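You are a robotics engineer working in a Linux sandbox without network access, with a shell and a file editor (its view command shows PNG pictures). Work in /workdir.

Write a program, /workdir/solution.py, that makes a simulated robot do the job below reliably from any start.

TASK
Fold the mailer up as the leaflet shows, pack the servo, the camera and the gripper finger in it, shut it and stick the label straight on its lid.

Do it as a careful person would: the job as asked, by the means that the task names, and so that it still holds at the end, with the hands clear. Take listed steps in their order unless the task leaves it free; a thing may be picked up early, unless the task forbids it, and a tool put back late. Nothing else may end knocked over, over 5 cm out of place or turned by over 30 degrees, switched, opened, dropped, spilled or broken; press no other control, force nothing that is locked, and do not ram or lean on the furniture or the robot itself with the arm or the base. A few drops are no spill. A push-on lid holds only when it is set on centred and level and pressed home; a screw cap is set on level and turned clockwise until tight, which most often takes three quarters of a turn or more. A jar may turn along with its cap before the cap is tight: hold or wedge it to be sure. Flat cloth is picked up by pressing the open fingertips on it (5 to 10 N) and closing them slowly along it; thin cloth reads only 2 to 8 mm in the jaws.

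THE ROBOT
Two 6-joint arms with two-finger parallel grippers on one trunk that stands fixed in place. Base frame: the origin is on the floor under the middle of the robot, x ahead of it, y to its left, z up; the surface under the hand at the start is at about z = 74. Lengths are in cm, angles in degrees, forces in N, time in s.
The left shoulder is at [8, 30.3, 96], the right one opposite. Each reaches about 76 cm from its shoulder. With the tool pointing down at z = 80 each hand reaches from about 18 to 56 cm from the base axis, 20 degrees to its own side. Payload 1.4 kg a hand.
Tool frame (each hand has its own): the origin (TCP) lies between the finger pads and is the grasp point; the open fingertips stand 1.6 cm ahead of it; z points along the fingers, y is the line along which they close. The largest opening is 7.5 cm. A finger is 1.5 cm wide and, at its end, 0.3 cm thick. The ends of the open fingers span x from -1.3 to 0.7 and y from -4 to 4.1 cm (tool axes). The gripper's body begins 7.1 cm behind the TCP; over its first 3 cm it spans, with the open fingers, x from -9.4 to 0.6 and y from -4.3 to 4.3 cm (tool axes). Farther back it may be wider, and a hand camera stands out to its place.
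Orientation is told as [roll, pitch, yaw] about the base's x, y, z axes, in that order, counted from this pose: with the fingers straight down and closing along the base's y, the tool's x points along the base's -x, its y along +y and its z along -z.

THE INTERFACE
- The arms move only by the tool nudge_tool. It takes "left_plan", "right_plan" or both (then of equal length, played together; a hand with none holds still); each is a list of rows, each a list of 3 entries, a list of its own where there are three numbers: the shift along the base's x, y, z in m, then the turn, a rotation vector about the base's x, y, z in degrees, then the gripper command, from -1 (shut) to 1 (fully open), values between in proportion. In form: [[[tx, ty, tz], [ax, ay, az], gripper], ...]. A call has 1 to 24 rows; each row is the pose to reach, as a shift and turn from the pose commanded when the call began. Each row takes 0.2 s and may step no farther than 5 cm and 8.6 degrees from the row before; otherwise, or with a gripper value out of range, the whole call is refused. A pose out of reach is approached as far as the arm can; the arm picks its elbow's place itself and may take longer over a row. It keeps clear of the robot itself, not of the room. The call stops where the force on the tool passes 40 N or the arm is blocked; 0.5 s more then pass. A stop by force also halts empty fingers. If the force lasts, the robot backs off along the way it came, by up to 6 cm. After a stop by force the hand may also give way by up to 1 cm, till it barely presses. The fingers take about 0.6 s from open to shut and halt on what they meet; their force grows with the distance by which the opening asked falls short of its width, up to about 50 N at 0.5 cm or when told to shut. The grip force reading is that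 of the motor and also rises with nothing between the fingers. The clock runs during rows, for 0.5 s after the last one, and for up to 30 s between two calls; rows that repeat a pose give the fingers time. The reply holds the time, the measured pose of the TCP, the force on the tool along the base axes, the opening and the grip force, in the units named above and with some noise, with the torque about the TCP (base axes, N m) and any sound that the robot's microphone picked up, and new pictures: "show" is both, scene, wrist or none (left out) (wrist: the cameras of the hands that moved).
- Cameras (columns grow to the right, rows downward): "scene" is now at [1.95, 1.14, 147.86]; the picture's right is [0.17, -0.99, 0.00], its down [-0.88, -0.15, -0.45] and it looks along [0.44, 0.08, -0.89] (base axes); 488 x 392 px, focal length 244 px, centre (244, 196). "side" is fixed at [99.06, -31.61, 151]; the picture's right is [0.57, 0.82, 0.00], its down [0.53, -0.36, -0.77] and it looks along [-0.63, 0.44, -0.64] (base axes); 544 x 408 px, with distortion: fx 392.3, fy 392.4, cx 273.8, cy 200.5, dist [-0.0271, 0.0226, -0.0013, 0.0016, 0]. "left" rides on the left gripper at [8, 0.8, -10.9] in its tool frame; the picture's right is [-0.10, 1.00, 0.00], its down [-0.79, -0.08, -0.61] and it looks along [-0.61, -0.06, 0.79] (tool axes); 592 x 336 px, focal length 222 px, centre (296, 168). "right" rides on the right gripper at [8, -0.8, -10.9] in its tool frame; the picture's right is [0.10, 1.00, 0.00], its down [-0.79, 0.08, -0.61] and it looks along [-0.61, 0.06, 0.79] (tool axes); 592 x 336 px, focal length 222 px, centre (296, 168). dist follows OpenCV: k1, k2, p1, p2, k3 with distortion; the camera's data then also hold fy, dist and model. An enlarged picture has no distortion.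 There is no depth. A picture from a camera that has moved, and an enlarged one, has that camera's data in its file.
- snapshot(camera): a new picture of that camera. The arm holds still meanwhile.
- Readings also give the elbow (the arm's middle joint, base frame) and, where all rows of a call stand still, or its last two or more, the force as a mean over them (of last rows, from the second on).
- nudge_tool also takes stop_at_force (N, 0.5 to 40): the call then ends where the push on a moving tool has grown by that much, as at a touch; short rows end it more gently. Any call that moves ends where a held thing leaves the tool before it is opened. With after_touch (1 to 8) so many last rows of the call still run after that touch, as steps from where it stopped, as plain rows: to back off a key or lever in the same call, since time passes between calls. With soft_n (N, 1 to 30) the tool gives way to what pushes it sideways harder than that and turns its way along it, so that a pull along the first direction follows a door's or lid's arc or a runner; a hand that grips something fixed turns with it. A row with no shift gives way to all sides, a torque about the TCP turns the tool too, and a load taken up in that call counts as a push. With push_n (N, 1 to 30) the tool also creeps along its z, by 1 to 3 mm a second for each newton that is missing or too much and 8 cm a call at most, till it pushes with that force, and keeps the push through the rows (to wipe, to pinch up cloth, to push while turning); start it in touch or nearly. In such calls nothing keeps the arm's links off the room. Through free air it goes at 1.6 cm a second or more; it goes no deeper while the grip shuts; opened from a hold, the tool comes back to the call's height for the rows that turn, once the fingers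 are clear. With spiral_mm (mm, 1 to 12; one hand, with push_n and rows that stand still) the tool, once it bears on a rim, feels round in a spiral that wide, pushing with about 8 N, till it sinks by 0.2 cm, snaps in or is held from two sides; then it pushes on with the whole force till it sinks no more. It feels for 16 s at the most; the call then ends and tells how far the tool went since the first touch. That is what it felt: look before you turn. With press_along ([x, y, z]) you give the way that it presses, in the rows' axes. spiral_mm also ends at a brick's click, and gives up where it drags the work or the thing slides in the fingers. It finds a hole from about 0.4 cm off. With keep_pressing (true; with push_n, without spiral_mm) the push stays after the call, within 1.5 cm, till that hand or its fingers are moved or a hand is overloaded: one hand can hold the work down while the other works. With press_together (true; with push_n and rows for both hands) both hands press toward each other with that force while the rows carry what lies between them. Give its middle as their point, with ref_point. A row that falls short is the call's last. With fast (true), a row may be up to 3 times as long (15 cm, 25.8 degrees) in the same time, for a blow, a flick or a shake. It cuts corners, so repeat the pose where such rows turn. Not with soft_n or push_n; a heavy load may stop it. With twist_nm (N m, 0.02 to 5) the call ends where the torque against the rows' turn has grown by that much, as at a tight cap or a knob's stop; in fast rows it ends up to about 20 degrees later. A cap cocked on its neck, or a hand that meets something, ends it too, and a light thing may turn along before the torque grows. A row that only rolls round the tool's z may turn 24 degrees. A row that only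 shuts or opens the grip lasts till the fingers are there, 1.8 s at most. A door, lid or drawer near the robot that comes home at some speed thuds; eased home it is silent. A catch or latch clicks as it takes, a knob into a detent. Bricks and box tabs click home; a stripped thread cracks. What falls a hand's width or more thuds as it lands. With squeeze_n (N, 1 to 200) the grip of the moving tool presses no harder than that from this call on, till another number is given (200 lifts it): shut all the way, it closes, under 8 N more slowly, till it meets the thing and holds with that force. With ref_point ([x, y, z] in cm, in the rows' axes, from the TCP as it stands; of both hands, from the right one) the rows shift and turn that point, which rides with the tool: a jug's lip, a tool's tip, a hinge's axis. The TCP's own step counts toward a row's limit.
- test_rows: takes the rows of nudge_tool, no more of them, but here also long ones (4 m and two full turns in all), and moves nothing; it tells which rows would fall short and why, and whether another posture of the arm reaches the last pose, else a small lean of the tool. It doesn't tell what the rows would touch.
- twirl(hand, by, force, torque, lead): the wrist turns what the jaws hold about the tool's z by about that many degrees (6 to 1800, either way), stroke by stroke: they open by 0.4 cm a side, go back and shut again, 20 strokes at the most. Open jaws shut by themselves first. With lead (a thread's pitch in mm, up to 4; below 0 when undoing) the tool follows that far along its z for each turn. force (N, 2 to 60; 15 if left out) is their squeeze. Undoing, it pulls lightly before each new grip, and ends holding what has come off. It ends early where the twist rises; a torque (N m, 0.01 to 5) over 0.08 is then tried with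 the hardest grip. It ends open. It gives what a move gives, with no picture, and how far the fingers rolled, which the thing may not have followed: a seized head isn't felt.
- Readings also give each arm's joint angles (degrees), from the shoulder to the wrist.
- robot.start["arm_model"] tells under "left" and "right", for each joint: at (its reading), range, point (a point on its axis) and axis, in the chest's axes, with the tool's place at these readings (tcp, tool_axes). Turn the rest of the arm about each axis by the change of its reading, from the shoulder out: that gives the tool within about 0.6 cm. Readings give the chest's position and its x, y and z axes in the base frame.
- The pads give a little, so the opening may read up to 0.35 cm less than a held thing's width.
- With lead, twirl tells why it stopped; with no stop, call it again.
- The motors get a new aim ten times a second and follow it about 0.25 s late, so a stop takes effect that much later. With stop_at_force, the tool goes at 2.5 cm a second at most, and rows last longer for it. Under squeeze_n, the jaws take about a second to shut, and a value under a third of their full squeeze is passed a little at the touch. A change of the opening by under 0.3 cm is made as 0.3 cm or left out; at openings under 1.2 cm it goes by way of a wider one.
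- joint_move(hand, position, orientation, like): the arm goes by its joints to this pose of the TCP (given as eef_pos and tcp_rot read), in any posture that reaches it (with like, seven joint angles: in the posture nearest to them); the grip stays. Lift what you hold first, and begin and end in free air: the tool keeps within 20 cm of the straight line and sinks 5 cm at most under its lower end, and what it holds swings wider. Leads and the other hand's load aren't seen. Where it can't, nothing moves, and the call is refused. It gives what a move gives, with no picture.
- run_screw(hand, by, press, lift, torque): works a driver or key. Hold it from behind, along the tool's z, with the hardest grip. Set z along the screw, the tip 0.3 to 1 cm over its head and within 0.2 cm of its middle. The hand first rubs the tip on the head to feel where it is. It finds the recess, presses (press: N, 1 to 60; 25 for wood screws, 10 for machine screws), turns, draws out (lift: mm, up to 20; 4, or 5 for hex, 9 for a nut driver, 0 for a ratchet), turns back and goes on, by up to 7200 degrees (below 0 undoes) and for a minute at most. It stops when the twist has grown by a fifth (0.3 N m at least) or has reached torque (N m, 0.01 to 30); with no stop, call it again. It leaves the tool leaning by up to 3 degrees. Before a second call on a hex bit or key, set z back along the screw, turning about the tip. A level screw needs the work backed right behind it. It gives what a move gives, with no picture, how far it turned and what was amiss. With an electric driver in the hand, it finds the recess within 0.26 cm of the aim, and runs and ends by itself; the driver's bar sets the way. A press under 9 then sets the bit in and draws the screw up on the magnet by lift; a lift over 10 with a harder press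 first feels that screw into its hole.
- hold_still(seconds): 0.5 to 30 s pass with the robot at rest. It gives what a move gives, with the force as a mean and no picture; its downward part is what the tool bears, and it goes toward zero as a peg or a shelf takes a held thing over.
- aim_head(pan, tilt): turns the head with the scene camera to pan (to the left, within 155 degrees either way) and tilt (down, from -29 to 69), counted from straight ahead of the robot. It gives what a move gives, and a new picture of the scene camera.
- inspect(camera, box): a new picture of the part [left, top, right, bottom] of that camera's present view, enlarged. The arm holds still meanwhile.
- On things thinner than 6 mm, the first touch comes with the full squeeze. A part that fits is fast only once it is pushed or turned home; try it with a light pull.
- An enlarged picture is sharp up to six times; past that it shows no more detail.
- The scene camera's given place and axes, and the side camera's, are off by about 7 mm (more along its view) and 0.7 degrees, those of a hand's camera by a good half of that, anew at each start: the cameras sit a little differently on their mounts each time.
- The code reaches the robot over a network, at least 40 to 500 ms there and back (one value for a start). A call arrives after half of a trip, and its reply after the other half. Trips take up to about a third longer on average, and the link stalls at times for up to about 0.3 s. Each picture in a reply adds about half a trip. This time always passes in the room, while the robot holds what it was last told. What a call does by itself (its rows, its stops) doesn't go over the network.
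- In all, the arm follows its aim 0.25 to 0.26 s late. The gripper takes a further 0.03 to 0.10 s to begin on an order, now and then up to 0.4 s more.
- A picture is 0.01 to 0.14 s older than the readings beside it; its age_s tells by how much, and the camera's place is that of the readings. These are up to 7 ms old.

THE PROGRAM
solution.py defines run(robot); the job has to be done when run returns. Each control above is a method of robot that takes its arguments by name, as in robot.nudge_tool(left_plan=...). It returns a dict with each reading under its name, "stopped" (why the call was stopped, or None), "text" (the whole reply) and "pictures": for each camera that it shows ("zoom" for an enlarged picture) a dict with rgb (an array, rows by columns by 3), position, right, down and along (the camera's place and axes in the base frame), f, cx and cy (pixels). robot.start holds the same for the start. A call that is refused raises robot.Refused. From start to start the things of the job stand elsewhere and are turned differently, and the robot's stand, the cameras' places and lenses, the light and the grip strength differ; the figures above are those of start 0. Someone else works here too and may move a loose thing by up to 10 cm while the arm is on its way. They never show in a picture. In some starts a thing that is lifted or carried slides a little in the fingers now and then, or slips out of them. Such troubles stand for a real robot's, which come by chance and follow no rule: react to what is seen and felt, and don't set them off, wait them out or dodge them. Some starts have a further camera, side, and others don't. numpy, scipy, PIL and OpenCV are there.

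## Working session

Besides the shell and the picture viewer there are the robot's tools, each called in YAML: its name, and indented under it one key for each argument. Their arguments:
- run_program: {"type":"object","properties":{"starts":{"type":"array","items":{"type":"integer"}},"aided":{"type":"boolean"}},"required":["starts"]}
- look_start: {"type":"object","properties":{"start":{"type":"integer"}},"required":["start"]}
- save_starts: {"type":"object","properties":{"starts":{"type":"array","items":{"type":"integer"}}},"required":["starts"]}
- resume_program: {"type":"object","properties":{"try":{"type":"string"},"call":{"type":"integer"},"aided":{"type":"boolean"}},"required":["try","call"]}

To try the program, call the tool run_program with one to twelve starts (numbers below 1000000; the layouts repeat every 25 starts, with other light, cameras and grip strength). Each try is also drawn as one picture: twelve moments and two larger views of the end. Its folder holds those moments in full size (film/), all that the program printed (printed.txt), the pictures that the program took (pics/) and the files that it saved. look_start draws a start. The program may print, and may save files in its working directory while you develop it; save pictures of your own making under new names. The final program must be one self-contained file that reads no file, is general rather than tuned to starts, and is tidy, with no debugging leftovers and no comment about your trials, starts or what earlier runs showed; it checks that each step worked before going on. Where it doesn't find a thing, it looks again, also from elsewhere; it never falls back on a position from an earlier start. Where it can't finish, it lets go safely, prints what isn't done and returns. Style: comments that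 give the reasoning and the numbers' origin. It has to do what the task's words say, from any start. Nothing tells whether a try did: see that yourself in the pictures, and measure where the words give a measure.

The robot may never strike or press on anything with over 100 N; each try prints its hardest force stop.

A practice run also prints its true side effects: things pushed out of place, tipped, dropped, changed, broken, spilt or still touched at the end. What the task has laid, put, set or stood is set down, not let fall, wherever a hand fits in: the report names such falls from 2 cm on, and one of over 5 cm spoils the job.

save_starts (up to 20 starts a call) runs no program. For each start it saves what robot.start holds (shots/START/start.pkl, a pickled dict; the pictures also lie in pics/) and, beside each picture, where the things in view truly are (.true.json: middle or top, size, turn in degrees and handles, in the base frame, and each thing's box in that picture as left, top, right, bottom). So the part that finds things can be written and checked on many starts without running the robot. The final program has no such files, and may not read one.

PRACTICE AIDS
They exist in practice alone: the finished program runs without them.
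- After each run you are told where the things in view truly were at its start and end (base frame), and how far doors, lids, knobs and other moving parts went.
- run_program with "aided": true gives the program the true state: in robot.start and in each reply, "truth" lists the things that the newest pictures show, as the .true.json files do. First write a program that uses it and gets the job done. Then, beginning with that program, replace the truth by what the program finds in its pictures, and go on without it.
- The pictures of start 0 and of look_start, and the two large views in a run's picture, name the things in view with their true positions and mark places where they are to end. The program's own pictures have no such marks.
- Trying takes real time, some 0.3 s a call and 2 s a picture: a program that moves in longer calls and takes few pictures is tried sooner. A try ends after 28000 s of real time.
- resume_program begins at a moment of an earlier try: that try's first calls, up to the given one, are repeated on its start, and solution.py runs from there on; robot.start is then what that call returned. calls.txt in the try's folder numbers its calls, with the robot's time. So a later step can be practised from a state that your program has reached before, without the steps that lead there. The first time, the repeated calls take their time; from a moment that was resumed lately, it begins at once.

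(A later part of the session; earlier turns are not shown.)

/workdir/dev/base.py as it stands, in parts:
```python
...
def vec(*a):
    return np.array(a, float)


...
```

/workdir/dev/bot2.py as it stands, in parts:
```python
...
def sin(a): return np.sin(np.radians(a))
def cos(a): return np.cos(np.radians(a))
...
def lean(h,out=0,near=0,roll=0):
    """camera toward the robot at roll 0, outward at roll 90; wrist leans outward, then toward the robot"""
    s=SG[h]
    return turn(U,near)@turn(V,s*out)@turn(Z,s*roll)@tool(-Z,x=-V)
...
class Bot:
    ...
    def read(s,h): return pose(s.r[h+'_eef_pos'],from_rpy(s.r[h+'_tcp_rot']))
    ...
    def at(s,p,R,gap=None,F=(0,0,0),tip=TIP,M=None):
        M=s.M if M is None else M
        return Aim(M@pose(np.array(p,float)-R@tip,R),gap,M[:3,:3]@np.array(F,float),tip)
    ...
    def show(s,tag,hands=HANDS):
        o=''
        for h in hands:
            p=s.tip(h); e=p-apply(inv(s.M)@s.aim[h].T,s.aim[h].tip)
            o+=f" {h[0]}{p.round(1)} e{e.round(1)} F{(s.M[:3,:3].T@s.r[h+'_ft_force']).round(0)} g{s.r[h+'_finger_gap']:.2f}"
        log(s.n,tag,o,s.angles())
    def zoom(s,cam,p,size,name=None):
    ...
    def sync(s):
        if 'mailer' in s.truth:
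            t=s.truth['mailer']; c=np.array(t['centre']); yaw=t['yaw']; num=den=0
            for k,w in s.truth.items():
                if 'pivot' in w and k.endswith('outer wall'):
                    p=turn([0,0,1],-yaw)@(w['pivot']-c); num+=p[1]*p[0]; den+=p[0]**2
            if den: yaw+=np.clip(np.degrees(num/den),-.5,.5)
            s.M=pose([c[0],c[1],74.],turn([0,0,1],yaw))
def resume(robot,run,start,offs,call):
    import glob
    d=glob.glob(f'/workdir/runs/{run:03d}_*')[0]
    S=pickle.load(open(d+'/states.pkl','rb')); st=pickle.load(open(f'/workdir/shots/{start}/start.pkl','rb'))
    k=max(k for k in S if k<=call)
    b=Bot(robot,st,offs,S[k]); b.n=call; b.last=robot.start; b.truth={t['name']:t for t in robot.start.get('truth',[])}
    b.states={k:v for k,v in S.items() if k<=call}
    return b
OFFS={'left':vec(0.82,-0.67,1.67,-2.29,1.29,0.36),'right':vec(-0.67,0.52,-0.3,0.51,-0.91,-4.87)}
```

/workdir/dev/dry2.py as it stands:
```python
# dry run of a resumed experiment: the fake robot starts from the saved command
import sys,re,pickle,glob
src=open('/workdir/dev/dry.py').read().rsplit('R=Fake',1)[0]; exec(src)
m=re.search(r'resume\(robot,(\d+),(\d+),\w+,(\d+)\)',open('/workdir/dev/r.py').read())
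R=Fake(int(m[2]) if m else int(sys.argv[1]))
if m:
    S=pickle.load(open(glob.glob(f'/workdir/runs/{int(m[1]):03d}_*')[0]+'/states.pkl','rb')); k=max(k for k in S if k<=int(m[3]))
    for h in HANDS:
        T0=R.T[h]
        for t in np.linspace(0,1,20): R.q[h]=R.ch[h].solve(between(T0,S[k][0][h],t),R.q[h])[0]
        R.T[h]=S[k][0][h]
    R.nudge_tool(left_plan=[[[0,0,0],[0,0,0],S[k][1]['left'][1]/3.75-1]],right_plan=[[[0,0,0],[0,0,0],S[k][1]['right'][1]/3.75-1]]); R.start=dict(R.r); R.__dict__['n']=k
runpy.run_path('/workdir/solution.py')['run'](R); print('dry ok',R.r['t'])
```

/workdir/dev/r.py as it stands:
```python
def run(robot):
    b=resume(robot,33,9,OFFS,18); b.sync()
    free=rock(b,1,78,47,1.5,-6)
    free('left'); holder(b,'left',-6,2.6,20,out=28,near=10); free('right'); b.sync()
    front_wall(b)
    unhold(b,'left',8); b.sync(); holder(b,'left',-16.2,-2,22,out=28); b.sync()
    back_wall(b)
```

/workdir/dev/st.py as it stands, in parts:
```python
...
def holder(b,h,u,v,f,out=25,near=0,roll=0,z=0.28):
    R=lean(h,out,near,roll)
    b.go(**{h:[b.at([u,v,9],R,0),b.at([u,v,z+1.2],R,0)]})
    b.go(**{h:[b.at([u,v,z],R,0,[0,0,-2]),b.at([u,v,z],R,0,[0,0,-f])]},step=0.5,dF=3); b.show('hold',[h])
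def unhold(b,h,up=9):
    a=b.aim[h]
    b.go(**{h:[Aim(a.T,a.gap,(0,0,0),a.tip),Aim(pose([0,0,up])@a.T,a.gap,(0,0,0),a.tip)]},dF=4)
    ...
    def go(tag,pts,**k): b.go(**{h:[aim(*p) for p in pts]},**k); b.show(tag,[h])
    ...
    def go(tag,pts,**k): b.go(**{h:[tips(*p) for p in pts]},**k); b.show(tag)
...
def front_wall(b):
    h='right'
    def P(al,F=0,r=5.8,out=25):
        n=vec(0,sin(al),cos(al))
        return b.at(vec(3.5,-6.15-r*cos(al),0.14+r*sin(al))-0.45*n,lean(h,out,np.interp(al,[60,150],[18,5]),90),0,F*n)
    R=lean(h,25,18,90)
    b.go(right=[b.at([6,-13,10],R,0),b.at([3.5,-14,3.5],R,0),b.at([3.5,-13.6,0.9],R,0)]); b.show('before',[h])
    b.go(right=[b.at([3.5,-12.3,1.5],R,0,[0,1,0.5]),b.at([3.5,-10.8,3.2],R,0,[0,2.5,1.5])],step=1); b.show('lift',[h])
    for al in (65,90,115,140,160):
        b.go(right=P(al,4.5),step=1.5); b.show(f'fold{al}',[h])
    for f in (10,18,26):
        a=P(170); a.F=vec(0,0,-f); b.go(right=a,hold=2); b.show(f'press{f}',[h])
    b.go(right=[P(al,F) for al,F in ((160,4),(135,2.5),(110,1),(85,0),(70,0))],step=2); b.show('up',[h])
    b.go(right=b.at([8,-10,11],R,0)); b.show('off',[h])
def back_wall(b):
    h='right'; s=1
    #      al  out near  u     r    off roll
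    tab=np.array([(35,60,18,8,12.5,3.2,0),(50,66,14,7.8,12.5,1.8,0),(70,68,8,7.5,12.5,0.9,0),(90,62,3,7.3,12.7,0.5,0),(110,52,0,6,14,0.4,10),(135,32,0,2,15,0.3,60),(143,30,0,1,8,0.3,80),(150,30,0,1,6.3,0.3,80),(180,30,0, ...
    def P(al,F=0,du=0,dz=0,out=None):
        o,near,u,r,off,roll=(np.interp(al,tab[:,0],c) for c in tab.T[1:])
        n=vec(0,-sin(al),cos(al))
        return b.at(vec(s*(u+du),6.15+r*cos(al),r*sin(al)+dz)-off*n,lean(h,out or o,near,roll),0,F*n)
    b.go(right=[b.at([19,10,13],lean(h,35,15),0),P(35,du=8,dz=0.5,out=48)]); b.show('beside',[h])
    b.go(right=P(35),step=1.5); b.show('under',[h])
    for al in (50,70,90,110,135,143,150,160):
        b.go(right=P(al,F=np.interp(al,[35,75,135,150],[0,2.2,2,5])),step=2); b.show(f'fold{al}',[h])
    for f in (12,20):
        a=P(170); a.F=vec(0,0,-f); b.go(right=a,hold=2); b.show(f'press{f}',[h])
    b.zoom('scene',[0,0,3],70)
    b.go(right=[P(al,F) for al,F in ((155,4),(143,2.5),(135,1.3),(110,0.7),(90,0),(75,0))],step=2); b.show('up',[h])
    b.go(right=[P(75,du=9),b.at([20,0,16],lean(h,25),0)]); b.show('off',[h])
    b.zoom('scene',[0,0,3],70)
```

```bash
cd /workdir/dev && cat base.py model.py bot2.py mk.sh last.sh
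```

```text
import numpy as np
import cv2
from scipy.spatial.transform import Rotation
from scipy.optimize import least_squares

HANDS = ('left', 'right')
DOWN = np.diag([-1.0, 1.0, -1.0])


def vec(*a):
    return np.array(a, float)


def unit(v):
    v = np.asarray(v, float)
    return v / np.linalg.norm(v)


def turn(axis, degrees):
    return cv2.Rodrigues(unit(axis) * np.radians(degrees))[0]


def rotvec(R):
    return np.degrees(Rotation.from_matrix(R).as_rotvec())


def from_rotvec(v):
    return cv2.Rodrigues(np.radians(np.asarray(v, float)))[0]


def from_rpy(rpy):
    return Rotation.from_euler('xyz', rpy, degrees=True).as_matrix() @ DOWN


def to_rpy(R):
    return Rotation.from_matrix(R @ DOWN).as_euler('xyz', degrees=True)


def pose(p, R=np.eye(3)):
    T = np.eye(4)
    T[:3, :3], T[:3, 3] = R, p
    return T


def inv(T):
    return pose(-T[:3, :3].T @ T[:3, 3], T[:3, :3].T)


def apply(T, p):
    return np.asarray(p, float) @ T[:3, :3].T + T[:3, 3]


def between(A, B, s):
    return pose(A[:3, 3] + s * (B[:3, 3] - A[:3, 3]),
                from_rotvec(s * rotvec(B[:3, :3] @ A[:3, :3].T)) @ A[:3, :3])


class Chain:
    """The six turning joints of one arm, from robot.start['arm_model']."""

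    def __init__(self, model, chest):
        use = [0, 1, 3, 4, 5, 6]
        self.at = np.array(model['at'])[use]
        self.range = np.array(model['range'])[use]
        self.point = np.array(model['point'])[use] + chest
        self.axis = np.array([unit(model['axis'][i]) for i in use])
        u, _, vt = np.linalg.svd(np.array(model['tool_axes']).T)
        self.tool = pose(np.array(model['tcp']) + chest, u @ vt)

    def forward(self, q):
        T = np.eye(4)
        points, axes = np.empty((6, 3)), np.empty((6, 3))
        for i in range(6):
            points[i], axes[i] = apply(T, self.point[i]), T[:3, :3] @ self.axis[i]
            R = cv2.Rodrigues(self.axis[i] * np.radians(q[i] - self.at[i]))[0]
            T = T @ pose(self.point[i] - R @ self.point[i], R)
        return T @ self.tool, points, axes

    def solve(self, T, q, rounds=40):
        q = np.array(q, float)
        for _ in range(rounds):
            now, points, axes = self.forward(q)
            e = np.r_[T[:3, 3] - now[:3, 3], 15 * cv2.Rodrigues(T[:3, :3] @ now[:3, :3].T)[0].ravel()]
            if np.linalg.norm(e) < 0.005:
                break
            J = np.c_[np.cross(axes, now[:3, 3] - points), 15 * axes].T
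            step = np.degrees(np.linalg.solve(J.T @ J + 0.5 * np.eye(6), J.T @ e))
            q = np.clip(q + step * min(1, 25 / np.abs(step).max()), *self.range.T)
        return q, np.linalg.norm(e)
def about(p,axis,deg):
    return pose(p)@pose([0,0,0],turn(axis,deg))@pose(-np.array(p,float))
def panels():
    def rect(u0,u1,v0,v1): return [(u0,v0),(u1,v0),(u1,v1),(u0,v1)]
    P={'floor':(None,None,None,rect(-9.83,9.83,-6.15,6.15)),
       'F':('floor',(0,-6.15),(-1,0),[(-9.49,-12.97),(-1.1,-12.97),(-0.78,-12.2),(0,-11.87),(0.78,-12.2),(1.1,-12.97),(9.49,-12.97),(9.49,-6.15),(-9.49,-6.15)]),
       'B':('floor',(0,6.15),(1,0),rect(-9.49,9.49,6.15,12.95)),
       'lid':('B',(0,12.95),(1,0),rect(-8.72,8.72,12.95,24.89)),
       'tuck':('lid',(0,24.89),(1,0),[(-8.22,24.89),(8.22,24.89),(8.22,28.8),(7.92,29.93),(7.1,30.75),(6,31.05),(-6,31.05),(-7.1,30.75),(-7.92,29.93),(-8.22,28.8)])}
    ear=[(9.49,6.45),(14.9,6.45),(15.28,6.85),(15.28,11.17),(12.75,12.52),(9.49,12.78)]
    wing=[(8.72,13.2),(10,13.45),(11.3,14.15),(12.4,15.05),(13.6,16.6),(14.6,18.2),(14.6,22.15),(8.72,24.2)]
    inner=[(17.31,-5.9),(24,-5.55),(24,-4.4),(24.25,-4.2),(24.25,-2.2),(24,-2),(24,2),(24.25,2.2),(24.25,4.2),(24,4.4),(24,5.55),(17.31,5.9)]
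    for k,s in (('L',-1),('R',1)):
        for n,par,u,poly in (('fe','F',9.49,[(a,-c) for a,c in ear[::-1]]),('be','B',9.49,ear),('w','lid',8.72,wing),('o','floor',9.83,rect(9.83,16.64,-6.28,6.28)),('t',k+'o',16.64,rect(16.64,17.31,-5.9,5.9)),('i',k+'t',17.31,inner)):
            P[k+n]=(par,(s*u,0),(0,-s),[(s*a,c) for a,c in poly[::s]])
    return {k:(p,h,a,np.array(poly,float)) for k,(p,h,a,poly) in P.items()}
PANELS=panels()
def frames(A):
    T={}
    for k,(par,h,a,_) in PANELS.items():
        T[k]=np.eye(4) if par is None else T[par]@about([*h,0.14],[*a,0],A.get(k,0))
    return T
import json,pickle,sys
np.set_printoptions(suppress=True,linewidth=220,precision=2)
LOGF=open('log.txt','w',buffering=1)
def log(*a): print(*a,file=LOGF)
def sv(name,p): cv2.imwrite(name+'.png',p['rgb'][:,:,::-1])
SHORT={'mailer front wall':'F','mailer back wall':'B','mailer lid':'lid','mailer tuck flap':'tuck'}
for sd in ('left','right'):
    for a,b_ in (('front ear','fe'),('back ear','be'),('outer wall','o'),('wall top','t'),('inner wall','i'),('lid wing','w')): SHORT[f'mailer {sd} {a}']=sd[0].upper()+b_
SG={'left':-1,'right':1}
OTHER={'left':'right','right':'left'}
U,V,Z=np.eye(3)
def sin(a): return np.sin(np.radians(a))
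def cos(a): return np.cos(np.radians(a))
def tool(z,x=None,y=None):
    z=unit(z)
    if x is None: x=np.cross(y,z)
    x=unit(np.array(x)-z*(np.array(x)@z)); return np.c_[x,np.cross(z,x),z]
def lean(h,out=0,near=0,roll=0):
    """camera toward the robot at roll 0, outward at roll 90; wrist leans outward, then toward the robot"""
    s=SG[h]
    return turn(U,near)@turn(V,s*out)@turn(Z,s*roll)@tool(-Z,x=-V)
TIP=vec(0,0,1.6)
KP=vec(80,80,80,10,10,10)
PLAY=vec(0.21,0.65,0.42,0.3,0.38,0.36)
class Aim:
    def __init__(s,T,gap=None,F=(0,0,0),tip=TIP): s.T,s.gap,s.F,s.tip=T,gap,np.array(F,float),tip
class Bot:
    def __init__(s,robot,st,offs,state=None):
        s.robot=robot; s.r=robot.start
        s.ch={h:Chain(st['arm_model'][h],np.array(st['chest position'])) for h in HANDS}
        s.cams=dict(st["pictures"]); s.offs=offs; s.st=st
        s.cmd={h:s.read(h) for h in HANDS}
        s.aim={h:Aim(s.true(h),s.r[h+'_finger_gap']) for h in HANDS}
        s.play={h:np.zeros(6) for h in HANDS}
        s.n=0; s.k=0; s.states={}; s.truth={}; s.A={}
        if state:
            s.cmd,aim,s.play,s.n,s.M,s.A=state; s.aim={h:Aim(*aim[h]) for h in HANDS}
    def read(s,h): return pose(s.r[h+'_eef_pos'],from_rpy(s.r[h+'_tcp_rot']))
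    def q(s,h): return np.array(s.r[h+'_joint angles'])[[0,1,3,4,5,6]]
    def true(s,h):
        T=s.read(h); q,e=s.ch[h].solve(T,s.q(h)); return s.ch[h].forward(q+s.offs[h])[0]@inv(s.ch[h].forward(q)[0])@T
    def at(s,p,R,gap=None,F=(0,0,0),tip=TIP,M=None):
        M=s.M if M is None else M
        return Aim(M@pose(np.array(p,float)-R@tip,R),gap,M[:3,:3]@np.array(F,float),tip)
    def tip(s,h): return apply(inv(s.M)@s.true(h),s.aim[h].tip)
    def call(s,name,**k):
        r=getattr(s.robot,name)(**k); s.n+=1
        if 'left_eef_pos' in r: s.r=r
        s.truth={t['name']:t for t in r.get('truth',[])}
        for n,t in s.truth.items():
            if n in SHORT: s.A[SHORT[n]]=t['now']
        s.last=r
        extra=[l for l in r['text'].split('\n') if l and not l.startswith(('t:','left_','right_','chest','head','left joints allow','right joints allow','truth','taken','stops so')) and 'times; it has' not in l and 'Enlarged' not in l]
        if extra: log('   #',s.n,extra)
        return r
    def save(s):
        s.states[s.n]=(dict(s.cmd),{h:(a.T,a.gap,a.F,a.tip) for h,a in s.aim.items()},dict(s.play),s.n,s.M,dict(s.A)); pickle.dump(s.states,open('states.pkl','wb'))
    def command(s,h,T,F,tip,q0,play):
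        q,e=s.ch[h].solve(T,q0)
        if e>0.1: raise RuntimeError(f'unreachable {h} {apply(inv(s.M)@T,TIP)} {q} {e:.2f}')
        now,pts,ax=s.ch[h].forward(q)
        dq=np.degrees(np.cross(ax,apply(T,tip)-pts)/100@F/KP)
        play=np.clip(play+(q-q0)/0.25,-1,1)
        return s.ch[h].forward(q-s.offs[h]+dq+PLAY*play)[0]@inv(now)@T,q,play
    def go(s,left=None,right=None,step=3.,ang=7.,hold=0,dF=2.,**k):
        paths={h:p if isinstance(p,list) else [p] for h,p in (('left',left),('right',right)) if p is not None}
        last={h:s.aim[h] for h in paths}; q={h:s.ch[h].solve(last[h].T,s.q(h))[0] for h in paths}; play=dict(s.play)
        rows={h:[] for h in paths}
        for i in range(max(map(len,paths.values()))):
            to={h:p[min(i,len(p)-1)] for h,p in paths.items()}
            m=1
            for h,a in to.items():
                if a.gap is None: a.gap=last[h].gap
                if a.T is None: a.T=last[h].T
                d=max(np.linalg.norm(a.T[:3,3]-last[h].T[:3,3])/step,np.linalg.norm(rotvec(a.T[:3,:3]@last[h].T[:3,:3].T))/ang)
                m=max(m,int(np.ceil(d+np.linalg.norm(a.F-last[h].F)/dF*(0.3 if d>1 else 1)-1e-6)),int(np.ceil(np.linalg.norm(a.F-last[h].F)/dF)))
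            for h,a in to.items():
                for j in range(1,m+1):
                    mid=Aim(between(last[h].T,a.T,j/m),a.gap,last[h].F+(a.F-last[h].F)*j/m,a.tip)
                    C,q[h],play[h]=s.command(h,mid.T,mid.F,mid.tip,q[h],play[h])
                    rows[h].append((C,mid,play[h]))
                last[h]=a
        for h in rows: rows[h]+=[rows[h][-1]]*hold
        slips=0
        while rows[next(iter(rows))]:
            while any(np.linalg.norm(r[0][0][:3,3]-s.cmd[h][:3,3])>4.8 or np.linalg.norm(rotvec(r[0][0][:3,:3]@s.cmd[h][:3,:3].T))>8.4 for h,r in rows.items()):
                for h,r in rows.items(): r.insert(0,(between(s.cmd[h],r[0][0],0.5),)+r[0][1:])
            plans={h+'_plan':[[((T[:3,3]-s.cmd[h][:3,3])/100).tolist(),rotvec(T[:3,:3]@s.cmd[h][:3,:3].T).tolist(),float(np.clip(w.gap/3.75-1,-1,1))] for T,w,_ in rows[h][:24]] for h in rows}
            r=s.call('nudge_tool',**plans,**k)
            if r['stopped'] and 'held thing left' in r['stopped'] and slips<5:
                n=int(r['stopped'].split('row ')[1].split()[0]); slips+=1
                for h in rows: s.cmd[h]=s.read(h); rows[h]=rows[h][n-1:]
                continue
            for h in rows: s.cmd[h],s.aim[h],s.play[h]=rows[h][:24][-1]; rows[h]=rows[h][24:]
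            if r['stopped'] or 'out of reach' in r['text']:
                log('   stopped',r['stopped'])
                for h in rows: s.cmd[h]=s.read(h); s.aim[h]=Aim(s.true(h),s.aim[h].gap)
                s.save(); raise RuntimeError('stopped')
        s.save()
        return r
    def jaws(s,hold=0,**k):
        g={h:k.pop(h) for h in HANDS if h in k}
        return s.go(**{h:Aim(s.aim[h].T,v,s.aim[h].F,s.aim[h].tip) for h,v in g.items()},hold=hold,**k)
    def angles(s):
        t=s.truth
        out=' '.join(f"{SHORT[k]}={t[k]['now']:g}" for k in SHORT if k in t and abs(t[k]['now'])>0.4)
        if 'mailer' in t: out+=f" M={t['mailer']['centre']},{t['mailer']['yaw']},{t['mailer']['tilt']}"
        return out
    def show(s,tag,hands=HANDS):
        o=''
        for h in hands:
            p=s.tip(h); e=p-apply(inv(s.M)@s.aim[h].T,s.aim[h].tip)
            o+=f" {h[0]}{p.round(1)} e{e.round(1)} F{(s.M[:3,:3].T@s.r[h+'_ft_force']).round(0)} g{s.r[h+'_finger_gap']:.2f}"
        log(s.n,tag,o,s.angles())
    def zoom(s,cam,p,size,name=None):
        P=s.cams[cam]
        d=apply(s.M,p)-P['position']; z=d@P['along']
        u=P['cx']+P['f']*(d@P['right'])/z; v=P['cy']+P['f']*(d@P['down'])/z; w=size/2*P['f']/z
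        H,W=P['rgb'].shape[:2]; hh=w*H/W
        u=np.clip(u,w,W-w); v=np.clip(v,hh,H-hh)
        r=s.call('inspect',camera=cam,box=[int(u-w),int(v-hh),int(u+w),int(v+hh)])
        s.k+=1; sv(f'z{s.k:02d}_{s.n}_{name or cam}',r['pictures']['zoom']); log(s.n,'pic',s.k,name,s.angles()); s.save()
        return r['pictures']['zoom']
    def snap(s,cam,name=None):
        r=s.call('snapshot',camera=cam); s.k+=1; sv(f'z{s.k:02d}_{s.n}_{name or cam}',r['pictures'][cam]); s.save()
    def sync(s):
        if 'mailer' in s.truth:
            t=s.truth['mailer']; c=np.array(t['centre']); yaw=t['yaw']; num=den=0
            for k,w in s.truth.items():
                if 'pivot' in w and k.endswith('outer wall'):
                    p=turn([0,0,1],-yaw)@(w['pivot']-c); num+=p[1]*p[0]; den+=p[0]**2
            if den: yaw+=np.clip(np.degrees(num/den),-.5,.5)
            s.M=pose([c[0],c[1],74.],turn([0,0,1],yaw))
def resume(robot,run,start,offs,call):
    import glob
    d=glob.glob(f'/workdir/runs/{run:03d}_*')[0]
    S=pickle.load(open(d+'/states.pkl','rb')); st=pickle.load(open(f'/workdir/shots/{start}/start.pkl','rb'))
    k=max(k for k in S if k<=call)
    b=Bot(robot,st,offs,S[k]); b.n=call; b.last=robot.start; b.truth={t['name']:t for t in robot.start.get('truth',[])}
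    b.states={k:v for k,v in S.items() if k<=call}
    return b
OFFS={'left':vec(0.82,-0.67,1.67,-2.29,1.29,0.36),'right':vec(-0.67,0.52,-0.3,0.51,-0.91,-4.87)}
#!/bin/bash
cd /workdir/dev; cat base.py model.py bot2.py st.py r.py > ../solution.py; [ -n "$1" ] && python3 dry2.py $1
#!/bin/bash
# usage: last.sh [cols] [scale]
d=$(ls -d /workdir/runs/* | tail -1); echo $d; date; cut -c1-230 $d/log.txt
cd /workdir/dev; python3 -c "
from vis import *
import glob,os
f=sorted(glob.glob('$d/z*.png'))
if f: sheet(f,${1:-4},'t.png',${2:-0.8},[os.path.basename(x)[:-4] for x in f])"
```

resume_program:
  try: "033_start9"
  call: 18
  aided: true

```text
start 9: the program crashed; ended at 60 s after 11 calls; force stops 0; side effects: spares box is still touched; picture: runs/035_start9/film.png
truly, at the start (base frame, cm): mailer middle [41.5, -2.2, 74.1], turned -100.0 degrees; servo middle [28.5, 40.4, 74.9], turned 28.0 degrees; mailer inside top [41.9, -2.3, 74.3], turned -100.0 degrees; camera middle [27.8, 25.1, 74.9], turned 112.0 degrees; gripper finger middle [45.3, 44.8, 74.9], turned 16.0 degrees; label middle [33.0, -38.2, 81.5], turned -105.0 degrees; mailer left front ear middle [34.4, 11.6, 74.1], turned to -0.0 degrees (shut 90.0, open 0.0); label feeder middle [37.1, -39.3, 77.7], turned -105.0 degrees; mailer left inner wall middle [45.2, 18.1, 74.1], turned to 0.0 degrees (shut 90.0, open 0.0); mailer left wall top middle [44.5, 14.5, 74.1], turned to 0.0 degrees (shut 90.0, open 0.0); mailer left outer wall middle [43.9, 10.8, 74.1], turned to 0.0 degrees (shut 90.0, open 0.0); mailer front wall middle [32.1, -0.5, 74.1], turned to 0.0 degrees (shut 90.0, open 0.0); mailer left back ear middle [53.0, 8.2, 74.1], turned to 0.0 degrees (shut 90.0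, open 0.0); mailer right inner wall middle [37.8, -22.5, 74.1], turned to 0.0 degrees (shut 90.0, open 0.0); mailer right wall top middle [38.5, -18.9, 74.1], turned to 0.0 degrees (shut 90.0, open 0.0); mailer back wall middle [50.9, -3.9, 74.1], turned to -0.0 degrees (shut 90.0, open 0.0)
truly, at the end (base frame, cm): mailer middle [38.2, -0.3, 74.1], turned -91.0 degrees; servo middle [28.5, 40.4, 74.9], turned 28.0 degrees; mailer inside top [38.6, -0.4, 74.3], turned -91.0 degrees; camera middle [27.8, 25.1, 74.9], turned 112.0 degrees; gripper finger middle [45.3, 44.8, 74.9], turned 16.0 degrees; label middle [33.0, -38.2, 81.5], turned -105.0 degrees; mailer left outer wall middle [38.6, 12.9, 74.2], turned to 0.4 degrees (shut 90.0, open 0.0); mailer left back ear middle [47.6, 11.7, 75.7], turned to 0.2 degrees (shut 90.0, open 0.0); mailer front wall middle [28.9, -0.1, 75.3], turned to 19.3 degrees (shut 90.0, open 0.0); mailer left wall top middle [38.7, 16.6, 74.2], turned to 1.2 degrees (shut 90.0, open 0.0); mailer back wall middle [47.4, -0.6, 75.7], turned to 27.3 degrees (shut 90.0, open 0.0); mailer right front ear middle [28.7, -12.4, 75.2], turned to 0.0 degrees (shut 90.0, open 0.0); mailer left front ear middle [29.3, 12.1, 75.2], turned to 0.1 degrees (shut 90.0, open 0.0); mailer left inner wall middle [38.7, 19.4, 76.6], turned to 42.8 degrees (shut 90.0, open 0.0); mailer left lid wing middle [56.1, 10.5, 80.1], turned to 0.2 degrees (shut 90.0, open 0.0); mailer right outer wall middle [37.9, -13.6, 74.2], turned to 0.5 degrees (shut 90.0, open 0.0)
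truly, parts that move: mailer left front ear turns from 90 (shut) to 0 (open) degrees: -0 at the start, -0 to 0.1 on the way, 0.1 at the end; mailer left inner wall turns from 90 (shut) to 0 (open) degrees: 0 at the start, 0 to 65.7 on the way, 42.8 at the end; mailer left wall top turns from 90 (shut) to 0 (open) degrees: 0 at the start, 0 to 4.3 on the way, 1.2 at the end; mailer left outer wall turns from 90 (shut) to 0 (open) degrees: 0 at the start, -5.2 to 2.3 on the way, 0.4 at the end; mailer front wall turns from 90 (shut) to 0 (open) degrees: 0 at the start, 0 to 19.3 on the way, 19.3 at the end; mailer left back ear turns from 90 (shut) to 0 (open) degrees: 0 at the start, 0 to 0.2 on the way, 0.2 at the end; mailer right inner wall turns from 90 (shut) to 0 (open) degrees: 0 at the start, 0 to 67 on the way, 43.6 at the end; mailer right wall top turns from 90 (shut) to 0 (open) degrees: 0 at the start, 0 to 4.4 on the way, 1.2 at the end
Traceback (most recent call last):
  File "solution.py", line 362, in run
    front_wall(b)
    ~~~~~~~~~~^^^
  File "solution.py", line 332, in front_wall
    b.go(right=[b.at([6,-13,10],R,0),b.at([3.5,-14,3.5],R,0),b.at([3.5,-13.6,0.9],R,0)]); b.show('before',[h])
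    ~~~~^^^^^^^^^^^^^^^^^^^^^^^^^^^^^^^^^^^^^^^^^^^^^^^^^^^^^^^^^^^^^^^^^^^^^^^^^^^^^^^^
  File "solution.py", line 209, in go
    s.save(); raise RuntimeError('stopped')
              ^^^^^^^^^^^^^^^^^^^^^^^^^^^^^
RuntimeError: stopped
```

```bash
cd /workdir/dev && ./last.sh 2 1
```

```text
/workdir/runs/035_start9
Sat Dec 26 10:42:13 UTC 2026
19 astride  l[-19.1   2.5   2.8] e[-0.  -0.  -0.1] F[-1.  1.  1.] g4.56 r[19.2  2.5  2.7] e[ 0.1 -0.  -0.2] F[-1. -1.  2.] g4.55 Lo=0.6 Lt=1.3 Li=42.9 Ro=0.6 Rt=1.2 Ri=43.6 M=[38.3, -0.4, 74.2],-91.0,0
20 pinch  l[-18.7   2.5   3.2] e[-0.  -0.   0.1] F[-1.  0. -2.] g0.21 r[18.6  2.5  3.1] e[-0.   0.  -0.1] F[ 1. -0. -1.] g0.21 Lo=2.3 Lt=3.7 Li=58.7 Ro=1.4 Rt=4.4 Ri=58.7 M=[38.3, -0.3, 74.2],-91.0,0
21 rock  l[-18.9   3.    4.4] e[-0.2  0.6  0.1] F[-1. -3.  3.] g0.21 r[18.8  2.7  4.2] e[ 0.1  0.4 -0.1] F[-0. -4.  1.] g0.21 Lo=-4.8 Lt=3.7 Li=65.7 Ro=-2.9 Rt=4.4 Ri=63.1 M=[38.2, -0.2, 80.3],-91.0,75
22 back  l[-18.7   2.4   3. ] e[ 0.  -0.1 -0.1] F[-0. -0.  1.] g0.21 r[18.7  2.4  2.8] e[ 0.  -0.1 -0.3] F[0. 0. 1.] g0.21 Lo=1 Lt=3.7 Li=60.2 Rt=4.2 Ri=60.1 M=[38.2, -0.3, 74.2],-91.0,0
24 free  l[-22.8  -0.1   8. ] e[ 0.2  0.2 -0. ] F[ 0. -0. -0.] g5.54 r[18.7  2.4  2.8] e[ 0.  -0.1 -0.3] F[ 1. -1.  1.] g0.21 Lo=0.6 Lt=1.3 Li=42.9 Rt=4.2 Ri=60.2 M=[38.2, -0.3, 74.1],-91.0,0
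26 hold  l[-6.7  1.9 -0.2] e[-0.7 -0.7 -0.5] F[-2. -0. 22.] g0.00 B=27.3 Lt=1.2 Li=42.8 Rt=4.1 Ri=60.4 M=[38.2, -0.3, 74.1],-91.0,0
28 free  l[-6.7  1.9 -0.2] e[-0.7 -0.7 -0.5] F[-2.  0. 23.] g0.00 r[23.1 -0.3  8. ] e[ 0.1  0.  -0. ] F[-2. -2.  0.] g5.45 F=19.3 B=27.3 Lt=1.2 Li=42.8 Ro=0.5 Rt=1.2 Ri=43.6 M=[38.2, -0.3, 74.1],-91.0,0
   # 29 ["right hand out of reach, approached as far as the arm can: row 17 (row 17: the arm would meet the robot's body; short by 0.6 cm and 0.0 degrees)"]
   stopped None
```

```bash
cd /workdir/dev && python3 - <<'E'
s=open('st.py').read()
s=s.replace("np.interp(al,[60,150],[18,5]),90)","np.interp(al,[60,150],[8,3]),90)").replace("R=lean(h,25,18,90)","R=lean(h,25,8,90)")
s=s.replace("b.go(right=[b.at([6,-13,10],R,0),b.at([3.5,-14,3.5],R,0),b.at([3.5,-13.6,0.9],R,0)])","b.go(right=[b.at([6,-12,10],R,0),b.at([3.5,-13.6,4],R,0),b.at([3.5,-13.4,0.9],R,0)])")
s=s.replace("b.go(right=[b.at([3.5,-12.3,1.5],R,0,[0,1,0.5]),b.at([3.5,-10.8,3.2],R,0,[0,2.5,1.5])],step=1)","b.go(right=[b.at([3.5,-12.6,1.0],R,0,[0,3,0.5]),b.at([3.5,-11.8,2.6],R,0,[0,3.5,2]),b.at([3.5,-10.6,3.8],R,0,[0,3.5,2])],step=1)")
open('st.py','w').write(s)
open('r.py','w').write('''def run(robot):
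    b=resume(robot,35,9,OFFS,28); b.sync()
    front_wall(b)
    unhold(b,'left',8); b.sync(); holder(b,'left',-16.2,-2,22,out=28); b.sync()
    back_wall(b)
''')
E
./mk.sh 9 | tail -3
```

```text
dry ok 56.500000000000014
```

resume_program:
  try: "035_start9"
  call: 28
  aided: true

```text
start 9: the program ran to its end; ended at 118 s after 32 calls; force stops 0; side effects: spares box left side is still touched; spares box left roll is still touched; spares box left inner is still touched; picture: runs/036_start9/film.png
truly, at the start (base frame, cm): mailer middle [41.5, -2.2, 74.1], turned -100.0 degrees; servo middle [28.5, 40.4, 74.9], turned 28.0 degrees; mailer inside top [41.9, -2.3, 74.3], turned -100.0 degrees; camera middle [27.8, 25.1, 74.9], turned 112.0 degrees; gripper finger middle [45.3, 44.8, 74.9], turned 16.0 degrees; label middle [33.0, -38.2, 81.5], turned -105.0 degrees; mailer left front ear middle [34.4, 11.6, 74.1], turned to -0.0 degrees (shut 90.0, open 0.0); label feeder middle [37.1, -39.3, 77.7], turned -105.0 degrees; mailer left inner wall middle [45.2, 18.1, 74.1], turned to 0.0 degrees (shut 90.0, open 0.0); mailer left wall top middle [44.5, 14.5, 74.1], turned to 0.0 degrees (shut 90.0, open 0.0); mailer left outer wall middle [43.9, 10.8, 74.1], turned to 0.0 degrees (shut 90.0, open 0.0); mailer front wall middle [32.1, -0.5, 74.1], turned to 0.0 degrees (shut 90.0, open 0.0); mailer left back ear middle [53.0, 8.2, 74.1], turned to 0.0 degrees (shut 90.0, open 0.0); mailer right inner wall middle [37.8, -22.5, 74.1], turned to 0.0 degrees (shut 90.0, open 0.0); mailer right wall top middle [38.5, -18.9, 74.1], turned to 0.0 degrees (shut 90.0, open 0.0); mailer back wall middle [50.9, -3.9, 74.1], turned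 to -0.0 degrees (shut 90.0, open 0.0)
truly, at the end (base frame, cm): mailer middle [30.6, -0.7, 74.2], turned -115.0 degrees; servo middle [28.5, 40.4, 74.9], turned 28.0 degrees; mailer inside top [30.9, -0.9, 74.3], turned -115.0 degrees; camera middle [27.8, 25.1, 74.9], turned 112.0 degrees; gripper finger middle [45.3, 44.8, 74.9], turned 16.0 degrees; label middle [33.0, -38.2, 81.5], turned -105.0 degrees; mailer left wall top middle [37.8, 14.7, 74.1], turned to -0.2 degrees (shut 90.0, open 0.0); mailer left inner wall middle [39.1, 17.5, 76.0], turned to 34.2 degrees (shut 90.0, open 0.0); mailer left outer wall middle [36.2, 11.3, 74.2], turned to -0.4 degrees (shut 90.0, open 0.0); mailer right lid wing middle [38.5, -16.9, 84.3], turned to 1.2 degrees (shut 90.0, open 0.0); mailer left front ear middle [28.4, 13.0, 77.6], turned to -42.7 degrees (shut 90.0, open 0.0); mailer left back ear middle [43.2, 6.9, 76.7], turned to -0.7 degrees (shut 90.0, open 0.0); mailer tuck flap middle [48.3, -9.0, 91.3], turned to -0.0 degrees (shut 90.0, open 0.0); mailer lid middle [43.3, -6.7, 84.2], turned to 0.8 degrees (shut 90.0, open 0.0); mailer right back ear middle [32.7, -15.2, 76.7], turned to 1.3 degrees (shut 90.0, open 0.0); mailer front wall middle [25.2, 1.8, 77.5], turned to 94.0 degrees (shut 90.0, open 0.0)
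truly, parts that move: mailer left front ear turns from 90 (shut) to 0 (open) degrees: -0 at the start, -78.9 to 0.1 on the way, -42.7 at the end; mailer left inner wall turns from 90 (shut) to 0 (open) degrees: 0 at the start, 0 to 65.7 on the way, 34.2 at the end; mailer left wall top turns from 90 (shut) to 0 (open) degrees: 0 at the start, -0.5 to 12.6 on the way, -0.2 at the end; mailer left outer wall turns from 90 (shut) to 0 (open) degrees: 0 at the start, -4.8 to 9.9 on the way, -0.4 at the end; mailer front wall turns from 90 (shut) to 0 (open) degrees: 0 at the start, 0 to 161.8 on the way, 94 at the end; mailer left back ear turns from 90 (shut) to 0 (open) degrees: 0 at the start, -5.9 to 2.2 on the way, -0.7 at the end; mailer right inner wall turns from 90 (shut) to 0 (open) degrees: 0 at the start, 0 to 63.1 on the way, 43.1 at the end; mailer right wall top turns from 90 (shut) to 0 (open) degrees: 0 at the start, 0 to 4.4 on the way, 1.1 at the end
```

```bash
cd /workdir/dev && ./last.sh 2 1
```

```text
/workdir/runs/036_start9
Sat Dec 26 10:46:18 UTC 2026
29 before  r[  3.7 -13.6   0.9] e[ 0.2 -0.2  0. ] F[0. 0. 1.] g0.00 F=19.3 B=27.3 Lt=1.2 Li=42.8 Ro=0.5 M=[38.2, -0.3, 74.1],-91.0,0
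30 lift  r[  4.1 -10.7   3.7] e[ 0.6 -0.1 -0.1] F[ 2. -4. -1.] g0.00 F=44.3 B=27 Lt=1.2 Li=42.7 M=[38.5, -0.5, 74.1],-90.0,0
31 fold65  r[ 4.1 -8.6  5.2] e[ 0.6  0.5 -0. ] F[ 4. -4. -2.] g0.00 F=66 B=27 Lt=1.2 Li=42.7 M=[38.6, -0.5, 74.1],-90.0,0
32 fold90  r[ 4.1 -5.8  5.9] e[ 0.6  0.8 -0. ] F[ 1. -4. -0.] g0.00 F=90 B=27 Lt=1.2 Li=42.7 Rt=1.1 M=[38.6, -0.5, 74.1],-90.0,0
33 fold115  r[ 4.1 -3.8  5.5] e[ 0.6  0.3 -0.1] F[ 1. -5.  2.] g0.00 F=110.6 B=27 Lt=1.2 Li=42.7 Rt=1.1 M=[38.6, -0.5, 74.1],-90.0,0
34 fold140  r[ 4.  -2.   4.1] e[ 0.5 -0.  -0.1] F[ 3. -6.  5.] g0.00 F=135.5 B=27 Lfe=-1.8 Lt=1.2 Li=42.7 Rfe=-1.7 Rt=1.1 M=[38.6, -0.5, 74.1],-90.0,0
35 fold160  r[ 3.9 -1.6  3.5] e[ 0.4 -0.8  1. ] F[ 4. -5. 13.] g0.00 F=142.3 B=27 Lfe=-14.1 Lt=1.2 Li=42.7 Rfe=-14.1 Rt=1.1 M=[38.6, -0.5, 74.1],-90.0,0
36 press10  r[ 4.  -1.2  2.6] e[ 0.5 -0.7  1. ] F[ 3. -3. 16.] g0.00 F=152.8 B=27 Lfe=-47.6 Lt=1.2 Li=42.7 Rfe=-47.6 Rt=1.1 M=[38.6, -0.5, 74.1],-90.0,0
37 press18  r[ 4.  -1.   1.8] e[ 0.5 -0.5  0.2] F[ 0. -2. 22.] g0.00 F=161.2 B=27 Lfe=-77.7 Lt=1.2 Li=42.7 Rfe=-77.7 Rt=1.1 M=[38.6, -0.5, 74.1],-90.0,0
38 press26  r[ 4.4 -1.5  1.1] e[ 0.9 -1.  -0.5] F[-0. -2. 30.] g0.00 F=161.8 B=27 Lfe=-78.9 Lt=1.2 Li=42.7 Rfe=-78.9 Rt=1.1 M=[38.6, -0.5, 74.1],-90.0,0
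39 up  r[ 3.8 -8.5  5.4] e[0.3 0.1 0. ] F[0. 1. 0.] g0.00 F=94.1 B=27 Lfe=-42.8 Lt=1.2 Li=42.7 Rfe=-42.8 M=[38.6, -0.5, 74.1],-90.0,0
40 off  r[  7.8 -10.   11. ] e[-0.2 -0.   0. ] F[-1.  0. -0.] g0.00 F=94 B=27 Lfe=-42.8 Lt=1.2 Li=42.7 Rfe=-42.8 M=[38.6, -0.5, 74.1],-90.0,0
43 hold  l[-16.6  -2.4  -0.2] e[-0.4 -0.4 -0.5] F[ 1.  0. 23.] g0.00 F=94 Lfe=-42.8 Lt=1.2 Li=42.6 Rfe=-42.8 Rt=1.1 Ri=43.1 M=[38.6, -0.5, 74.2],-89.0,0
44 beside  r[16.1 18.4  5.2] e[0.1 0.2 0.1] F[-0. -4. -0.] g0.00 F=94 Lfe=-42.8 Lt=1.2 Li=42.6 M=[38.6, -0.5, 74.2],-89.0,0
45 under  r[ 8.4 18.8  4.7] e[0.4 0.6 0.2] F[ 2. -2.  0.] g0.00 B=28.8 Lfe=-42.8 Lbe=2.2 Lo=5.3 Lt=3.7 Li=42.6 Rw=3 M=[39.1, -0.2, 75.9],-88.0,8
46 fold50  r[ 7.9 15.7  8.3] e[ 0.1  0.1 -0.1] F[-0.  3. -1.] g0.00 B=33.5 Lfe=-42.8 Lbe=1.4 Lo=6.3 Lt=6.8 Li=42.6 Rw=2.7 M=[38.2, -0.3, 77.2],-91.0,13
47 fold70  r[ 7.7 11.  11.2] e[ 0.2 -0.3 -0.2] F[ 1. -0. -1.] g0.00 B=37.5 Lfe=-42.8 Lbe=1.1 Lo=8.1 Lt=10.1 Li=42.3 Ro=-1.6 Rw=3.5 M=[36.3, -0.3, 78.8],-97.0,19
48 fold90  r[ 7.7  6.3 12.6] e[ 0.4 -0.4 -0.1] F[ 2.  4. -1.] g0.00 B=41.1 lid=0.5 Lfe=-42.8 Lbe=0.8 Lo=9.5 Lt=12.6 Li=39.7 Ro=-1.7 Rw=3.4 M=[34.4, -0.1, 79.9],-104.0,24
49 fold110  r[ 7.1  3.2 14.5] e[1.1 1.4 1.2] F[6. 5. 4.] g0.00 B=54.3 lid=0.6 Lfe=-42.8 Lbe=-2.5 Lo=9.9 Lt=12.5 Li=39.6 Ro=-2.7 Rw=6.2 M=[33.3, 0.2, 80.6],-108.0,27
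50 fold135  r[ 3.3 -4.  10. ] e[ 1.3  0.2 -0.8] F[ 1.  5. -2.] g0.00 F=93.2 B=106 lid=0.8 Lfe=-42.7 Lbe=-5.9 Lo=4.2 Lt=4.4 Li=35.4 Rbe=1.3 Rw=1.4 M=[31.1, -0.6, 76.5],-113.0,10
51 fold143  r[ 2.4 -2.3  3.8] e[ 1.4 -2.2 -1.2] F[ 0. -0.  0.] g0.00 F=93.2 B=100.1 lid=5.5 Lfe=-42.7 Lbe=-0.7 Lt=-0.5 Li=34.6 Rbe=1.3 Rw=1.2 M=[31.1, -0.8, 74.2],-113.0,0
52 fold150  r[ 2.4 -1.8  2. ] e[ 1.4 -2.6 -1.4] F[ 0. -0.  1.] g0.00 F=93.2 B=101 lid=4.9 Lfe=-42.7 Lbe=-0.7 Lt=-0.5 Li=34.6 Rbe=1.3 M=[31.1, -0.8, 74.2],-113.0,0
53 fold160  r[ 2.1 -1.7  1. ] e[ 1.1 -2.1 -1.5] F[0. 1. 1.] g0.00 F=93.2 B=102 lid=4.8 Lfe=-42.7 Lbe=-0.7 Lt=-0.5 Li=34.6 Rbe=1.3 M=[31.1, -0.8, 74.2],-113.0,0
54 press12  r[ 2.6 -1.7  0.1] e[ 1.6 -1.7 -1.3] F[ 0.  1. 13.] g0.00 F=93.2 B=103 lid=4.8 Lfe=-42.7 Lbe=-0.7 Lt=-0.5 Li=34.6 Rbe=1.3 M=[31.1, -0.8, 74.2],-113.0,0
55 press20  r[ 2.6 -1.8 -0. ] e[ 1.6 -1.8 -1.4] F[ 1.  2. 20.] g0.00 F=93.2 B=103 lid=4.8 Lfe=-42.7 Lbe=-0.7 Lt=-0.5 Li=34.6 Rbe=1.3 M=[31.1, -0.8, 74.2],-113.0,0
56 pic 1 None F=93.2 B=103 lid=4.8 Lfe=-42.7 Lbe=-0.7 Lt=-0.5 Li=34.6 Rbe=1.3 M=[31.1, -0.8, 74.2],-113.0,0
58 up  r[ 7.5 10.1 11.7] e[ 0.1 -0.  -0.2] F[-1. -3.  1.] g0.00 B=51.3 lid=0.8 Lfe=-42.7 Lbe=-0.7 Lo=-0.5 Li=34.2 Rw=1.2 M=[30.6, -0.7, 74.2],-115.0,0
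59 off  r[20.  -0.1 15.9] e[-0.  -0.1 -0.1] F[1. 2. 0.] g0.00 F=94 lid=0.8 Lfe=-42.7 Lbe=-0.7 Li=34.2 Rbe=1.3 Rw=1.2 M=[30.6, -0.7, 74.2],-115.0,0
60 pic 2 None F=94 lid=0.8 Lfe=-42.7 Lbe=-0.7 Li=34.2 Rbe=1.3 Rw=1.2 M=[30.6, -0.7, 74.2],-115.0,0
```

```bash
cd /workdir/dev && python3 - <<'E'
s=open('st.py').read()
i=s.index("def back_wall(b):")
s=s[:i]+'''def back_wall(b,first,a0):
    h='right'; s=1
    #      al  out near  u     r    off roll
    tab=np.array([(35,60,18,8,12.5,3.2,0),(50,66,14,7.8,12.5,1.8,0),(70,68,8,7.5,12.5,0.9,0),(90,62,3,7.3,12.7,0.5,0),(110,52,0,6,14,0.4,10),(135,32,0,2,15,0.3,60),(143,30,0,1,8,0.3,80),(150,30,0,1,6.3,0.3,80),(180,30,0,1,6.3,0.3,80)])
    def P(al,F=0,du=0,dz=0,out=None):
        o,near,u,r,off,roll=(np.interp(al,tab[:,0],c) for c in tab.T[1:])
        n=vec(0,-sin(al),cos(al))
        return b.at(vec(s*(u+du),6.15+r*cos(al),r*sin(al)+dz)-off*n,lean(h,out or o,near,roll),0,F*n)
    if first: b.go(right=[b.at([19,10,13],lean(h,35,15),0),P(a0,du=8,dz=0.5,out=48)]); b.show('beside',[h])
    b.go(right=P(a0),step=1.5); b.show('under',[h])
    for al in (50,70,90,100) if first else (70,90,110,135,143,150,160):
        b.go(right=P(al,F=np.interp(al,[35,75,135,150],[0,2.2,2,5])),step=2); b.show(f'fold{al}',[h])
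    if first:
        b.zoom('scene',[0,0,3],70)
        b.go(right=[P(al,F) for al,F in ((90,1.5),(70,0.5),(50,0))],step=2); b.show('up',[h]); return
    for f in (12,20):
        a=P(170); a.F=vec(0,0,-f); b.go(right=a,hold=2); b.show(f'press{f}',[h])
    b.zoom('scene',[0,0,3],70)
    b.go(right=[P(al,F) for al,F in ((155,4),(143,2.5),(135,1.3),(110,0.7),(90,0),(75,0))],step=2); b.show('up',[h])
    b.go(right=[P(75,du=9),b.at([20,0,16],lean(h,25),0)]); b.show('off',[h])
    b.zoom('scene',[0,0,3],70)
'''
open('st.py','w').write(s)
open('r.py','w').write('''def run(robot):
    b=resume(robot,36,9,OFFS,40); b.sync()
    unhold(b,'left',8); b.sync(); holder(b,'left',-6.5,0,20,out=30,roll=90); b.sync()
    back_wall(b,True,35)
    unhold(b,'left',9); b.sync(); holder(b,'left',-16.2,0,22,out=28); b.sync()
    back_wall(b,False,50)
''')
E
./mk.sh 9 | tail -3
```

```text
dry ok 51.10000000000001
```

resume_program:
  try: "036_start9"
  call: 40
  aided: true

```text
start 9: the program ran to its end; ended at 136 s after 29 calls; force stops 0; side effects: spares box left side is still touched; picture: runs/037_start9/film.png
truly, at the start (base frame, cm): mailer middle [41.5, -2.2, 74.1], turned -100.0 degrees; servo middle [28.5, 40.4, 74.9], turned 28.0 degrees; mailer inside top [41.9, -2.3, 74.3], turned -100.0 degrees; camera middle [27.8, 25.1, 74.9], turned 112.0 degrees; gripper finger middle [45.3, 44.8, 74.9], turned 16.0 degrees; label middle [33.0, -38.2, 81.5], turned -105.0 degrees; mailer left front ear middle [34.4, 11.6, 74.1], turned to -0.0 degrees (shut 90.0, open 0.0); label feeder middle [37.1, -39.3, 77.7], turned -105.0 degrees; mailer left inner wall middle [45.2, 18.1, 74.1], turned to 0.0 degrees (shut 90.0, open 0.0); mailer left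 wall top middle [44.5, 14.5, 74.1], turned to 0.0 degrees (shut 90.0, open 0.0); mailer left outer wall middle [43.9, 10.8, 74.1], turned to 0.0 degrees (shut 90.0, open 0.0); mailer front wall middle [32.1, -0.5, 74.1], turned to 0.0 degrees (shut 90.0, open 0.0); mailer left back ear middle [53.0, 8.2, 74.1], turned to 0.0 degrees (shut 90.0, open 0.0); mailer right inner wall middle [37.8, -22.5, 74.1], turned to 0.0 degrees (shut 90.0, open 0.0); mailer right wall top middle [38.5, -18.9, 74.1], turned to 0.0 degrees (shut 90.0, open 0.0); mailer back wall middle [50.9, -3.9, 74.1], turned to -0.0 degrees (shut 90.0, open 0.0)
truly, at the end (base frame, cm): mailer middle [36.0, 0.9, 74.1], turned -96.0 degrees; servo middle [28.5, 40.4, 74.9], turned 28.0 degrees; mailer inside top [36.4, 0.9, 74.3], turned -96.0 degrees; camera middle [27.8, 25.1, 74.9], turned 112.0 degrees; gripper finger middle [45.3, 44.8, 74.9], turned 16.0 degrees; label middle [33.0, -38.2, 81.5], turned -105.0 degrees; mailer left wall top middle [37.8, 17.8, 74.1], turned to 1.1 degrees (shut 90.0, open 0.0); mailer left inner wall middle [38.1, 20.6, 76.4], turned to 42.1 degrees (shut 90.0, open 0.0); mailer left outer wall middle [37.4, 14.1, 74.1], turned to -0.1 degrees (shut 90.0, open 0.0); mailer left back ear middle [44.5, 12.1, 77.4], turned to -23.7 degrees (shut 90.0, open 0.0); mailer left front ear middle [28.8, 13.3, 77.1], turned to -42.7 degrees (shut 90.0, open 0.0); mailer right lid wing middle [40.0, -10.8, 87.0], turned to 7.1 degrees (shut 90.0, open 0.0); mailer left lid wing middle [42.8, 11.5, 87.0], turned to 0.1 degrees (shut 90.0, open 0.0); mailer right inner wall middle [33.8, -18.8, 76.4], turned to 41.7 degrees (shut 90.0, open 0.0); mailer right wall top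 middle [34.1, -16.0, 74.2], turned to 0.5 degrees (shut 90.0, open 0.0); mailer right back ear middle [41.8, -11.8, 77.4], turned to -23.7 degrees (shut 90.0, open 0.0)
truly, parts that move: mailer left front ear turns from 90 (shut) to 0 (open) degrees: -0 at the start, -78.9 to 0.1 on the way, -42.7 at the end; mailer left inner wall turns from 90 (shut) to 0 (open) degrees: 0 at the start, 0 to 42.8 on the way, 42.1 at the end; mailer left wall top turns from 90 (shut) to 0 (open) degrees: 0 at the start, 0 to 1.2 on the way, 1.1 at the end; mailer left outer wall turns from 90 (shut) to 0 (open) degrees: 0 at the start, -0.1 to 2.3 on the way, -0.1 at the end; mailer front wall turns from 90 (shut) to 0 (open) degrees: 0 at the start, 0 to 161.8 on the way, 82.2 at the end; mailer left back ear turns from 90 (shut) to 0 (open) degrees: 0 at the start, -39.2 to 0.2 on the way, -23.7 at the end; mailer right inner wall turns from 90 (shut) to 0 (open) degrees: 0 at the start, 0 to 43.6 on the way, 41.7 at the end; mailer right wall top turns from 90 (shut) to 0 (open) degrees: 0 at the start, 0 to 1.2 on the way, 0.5 at the end
```

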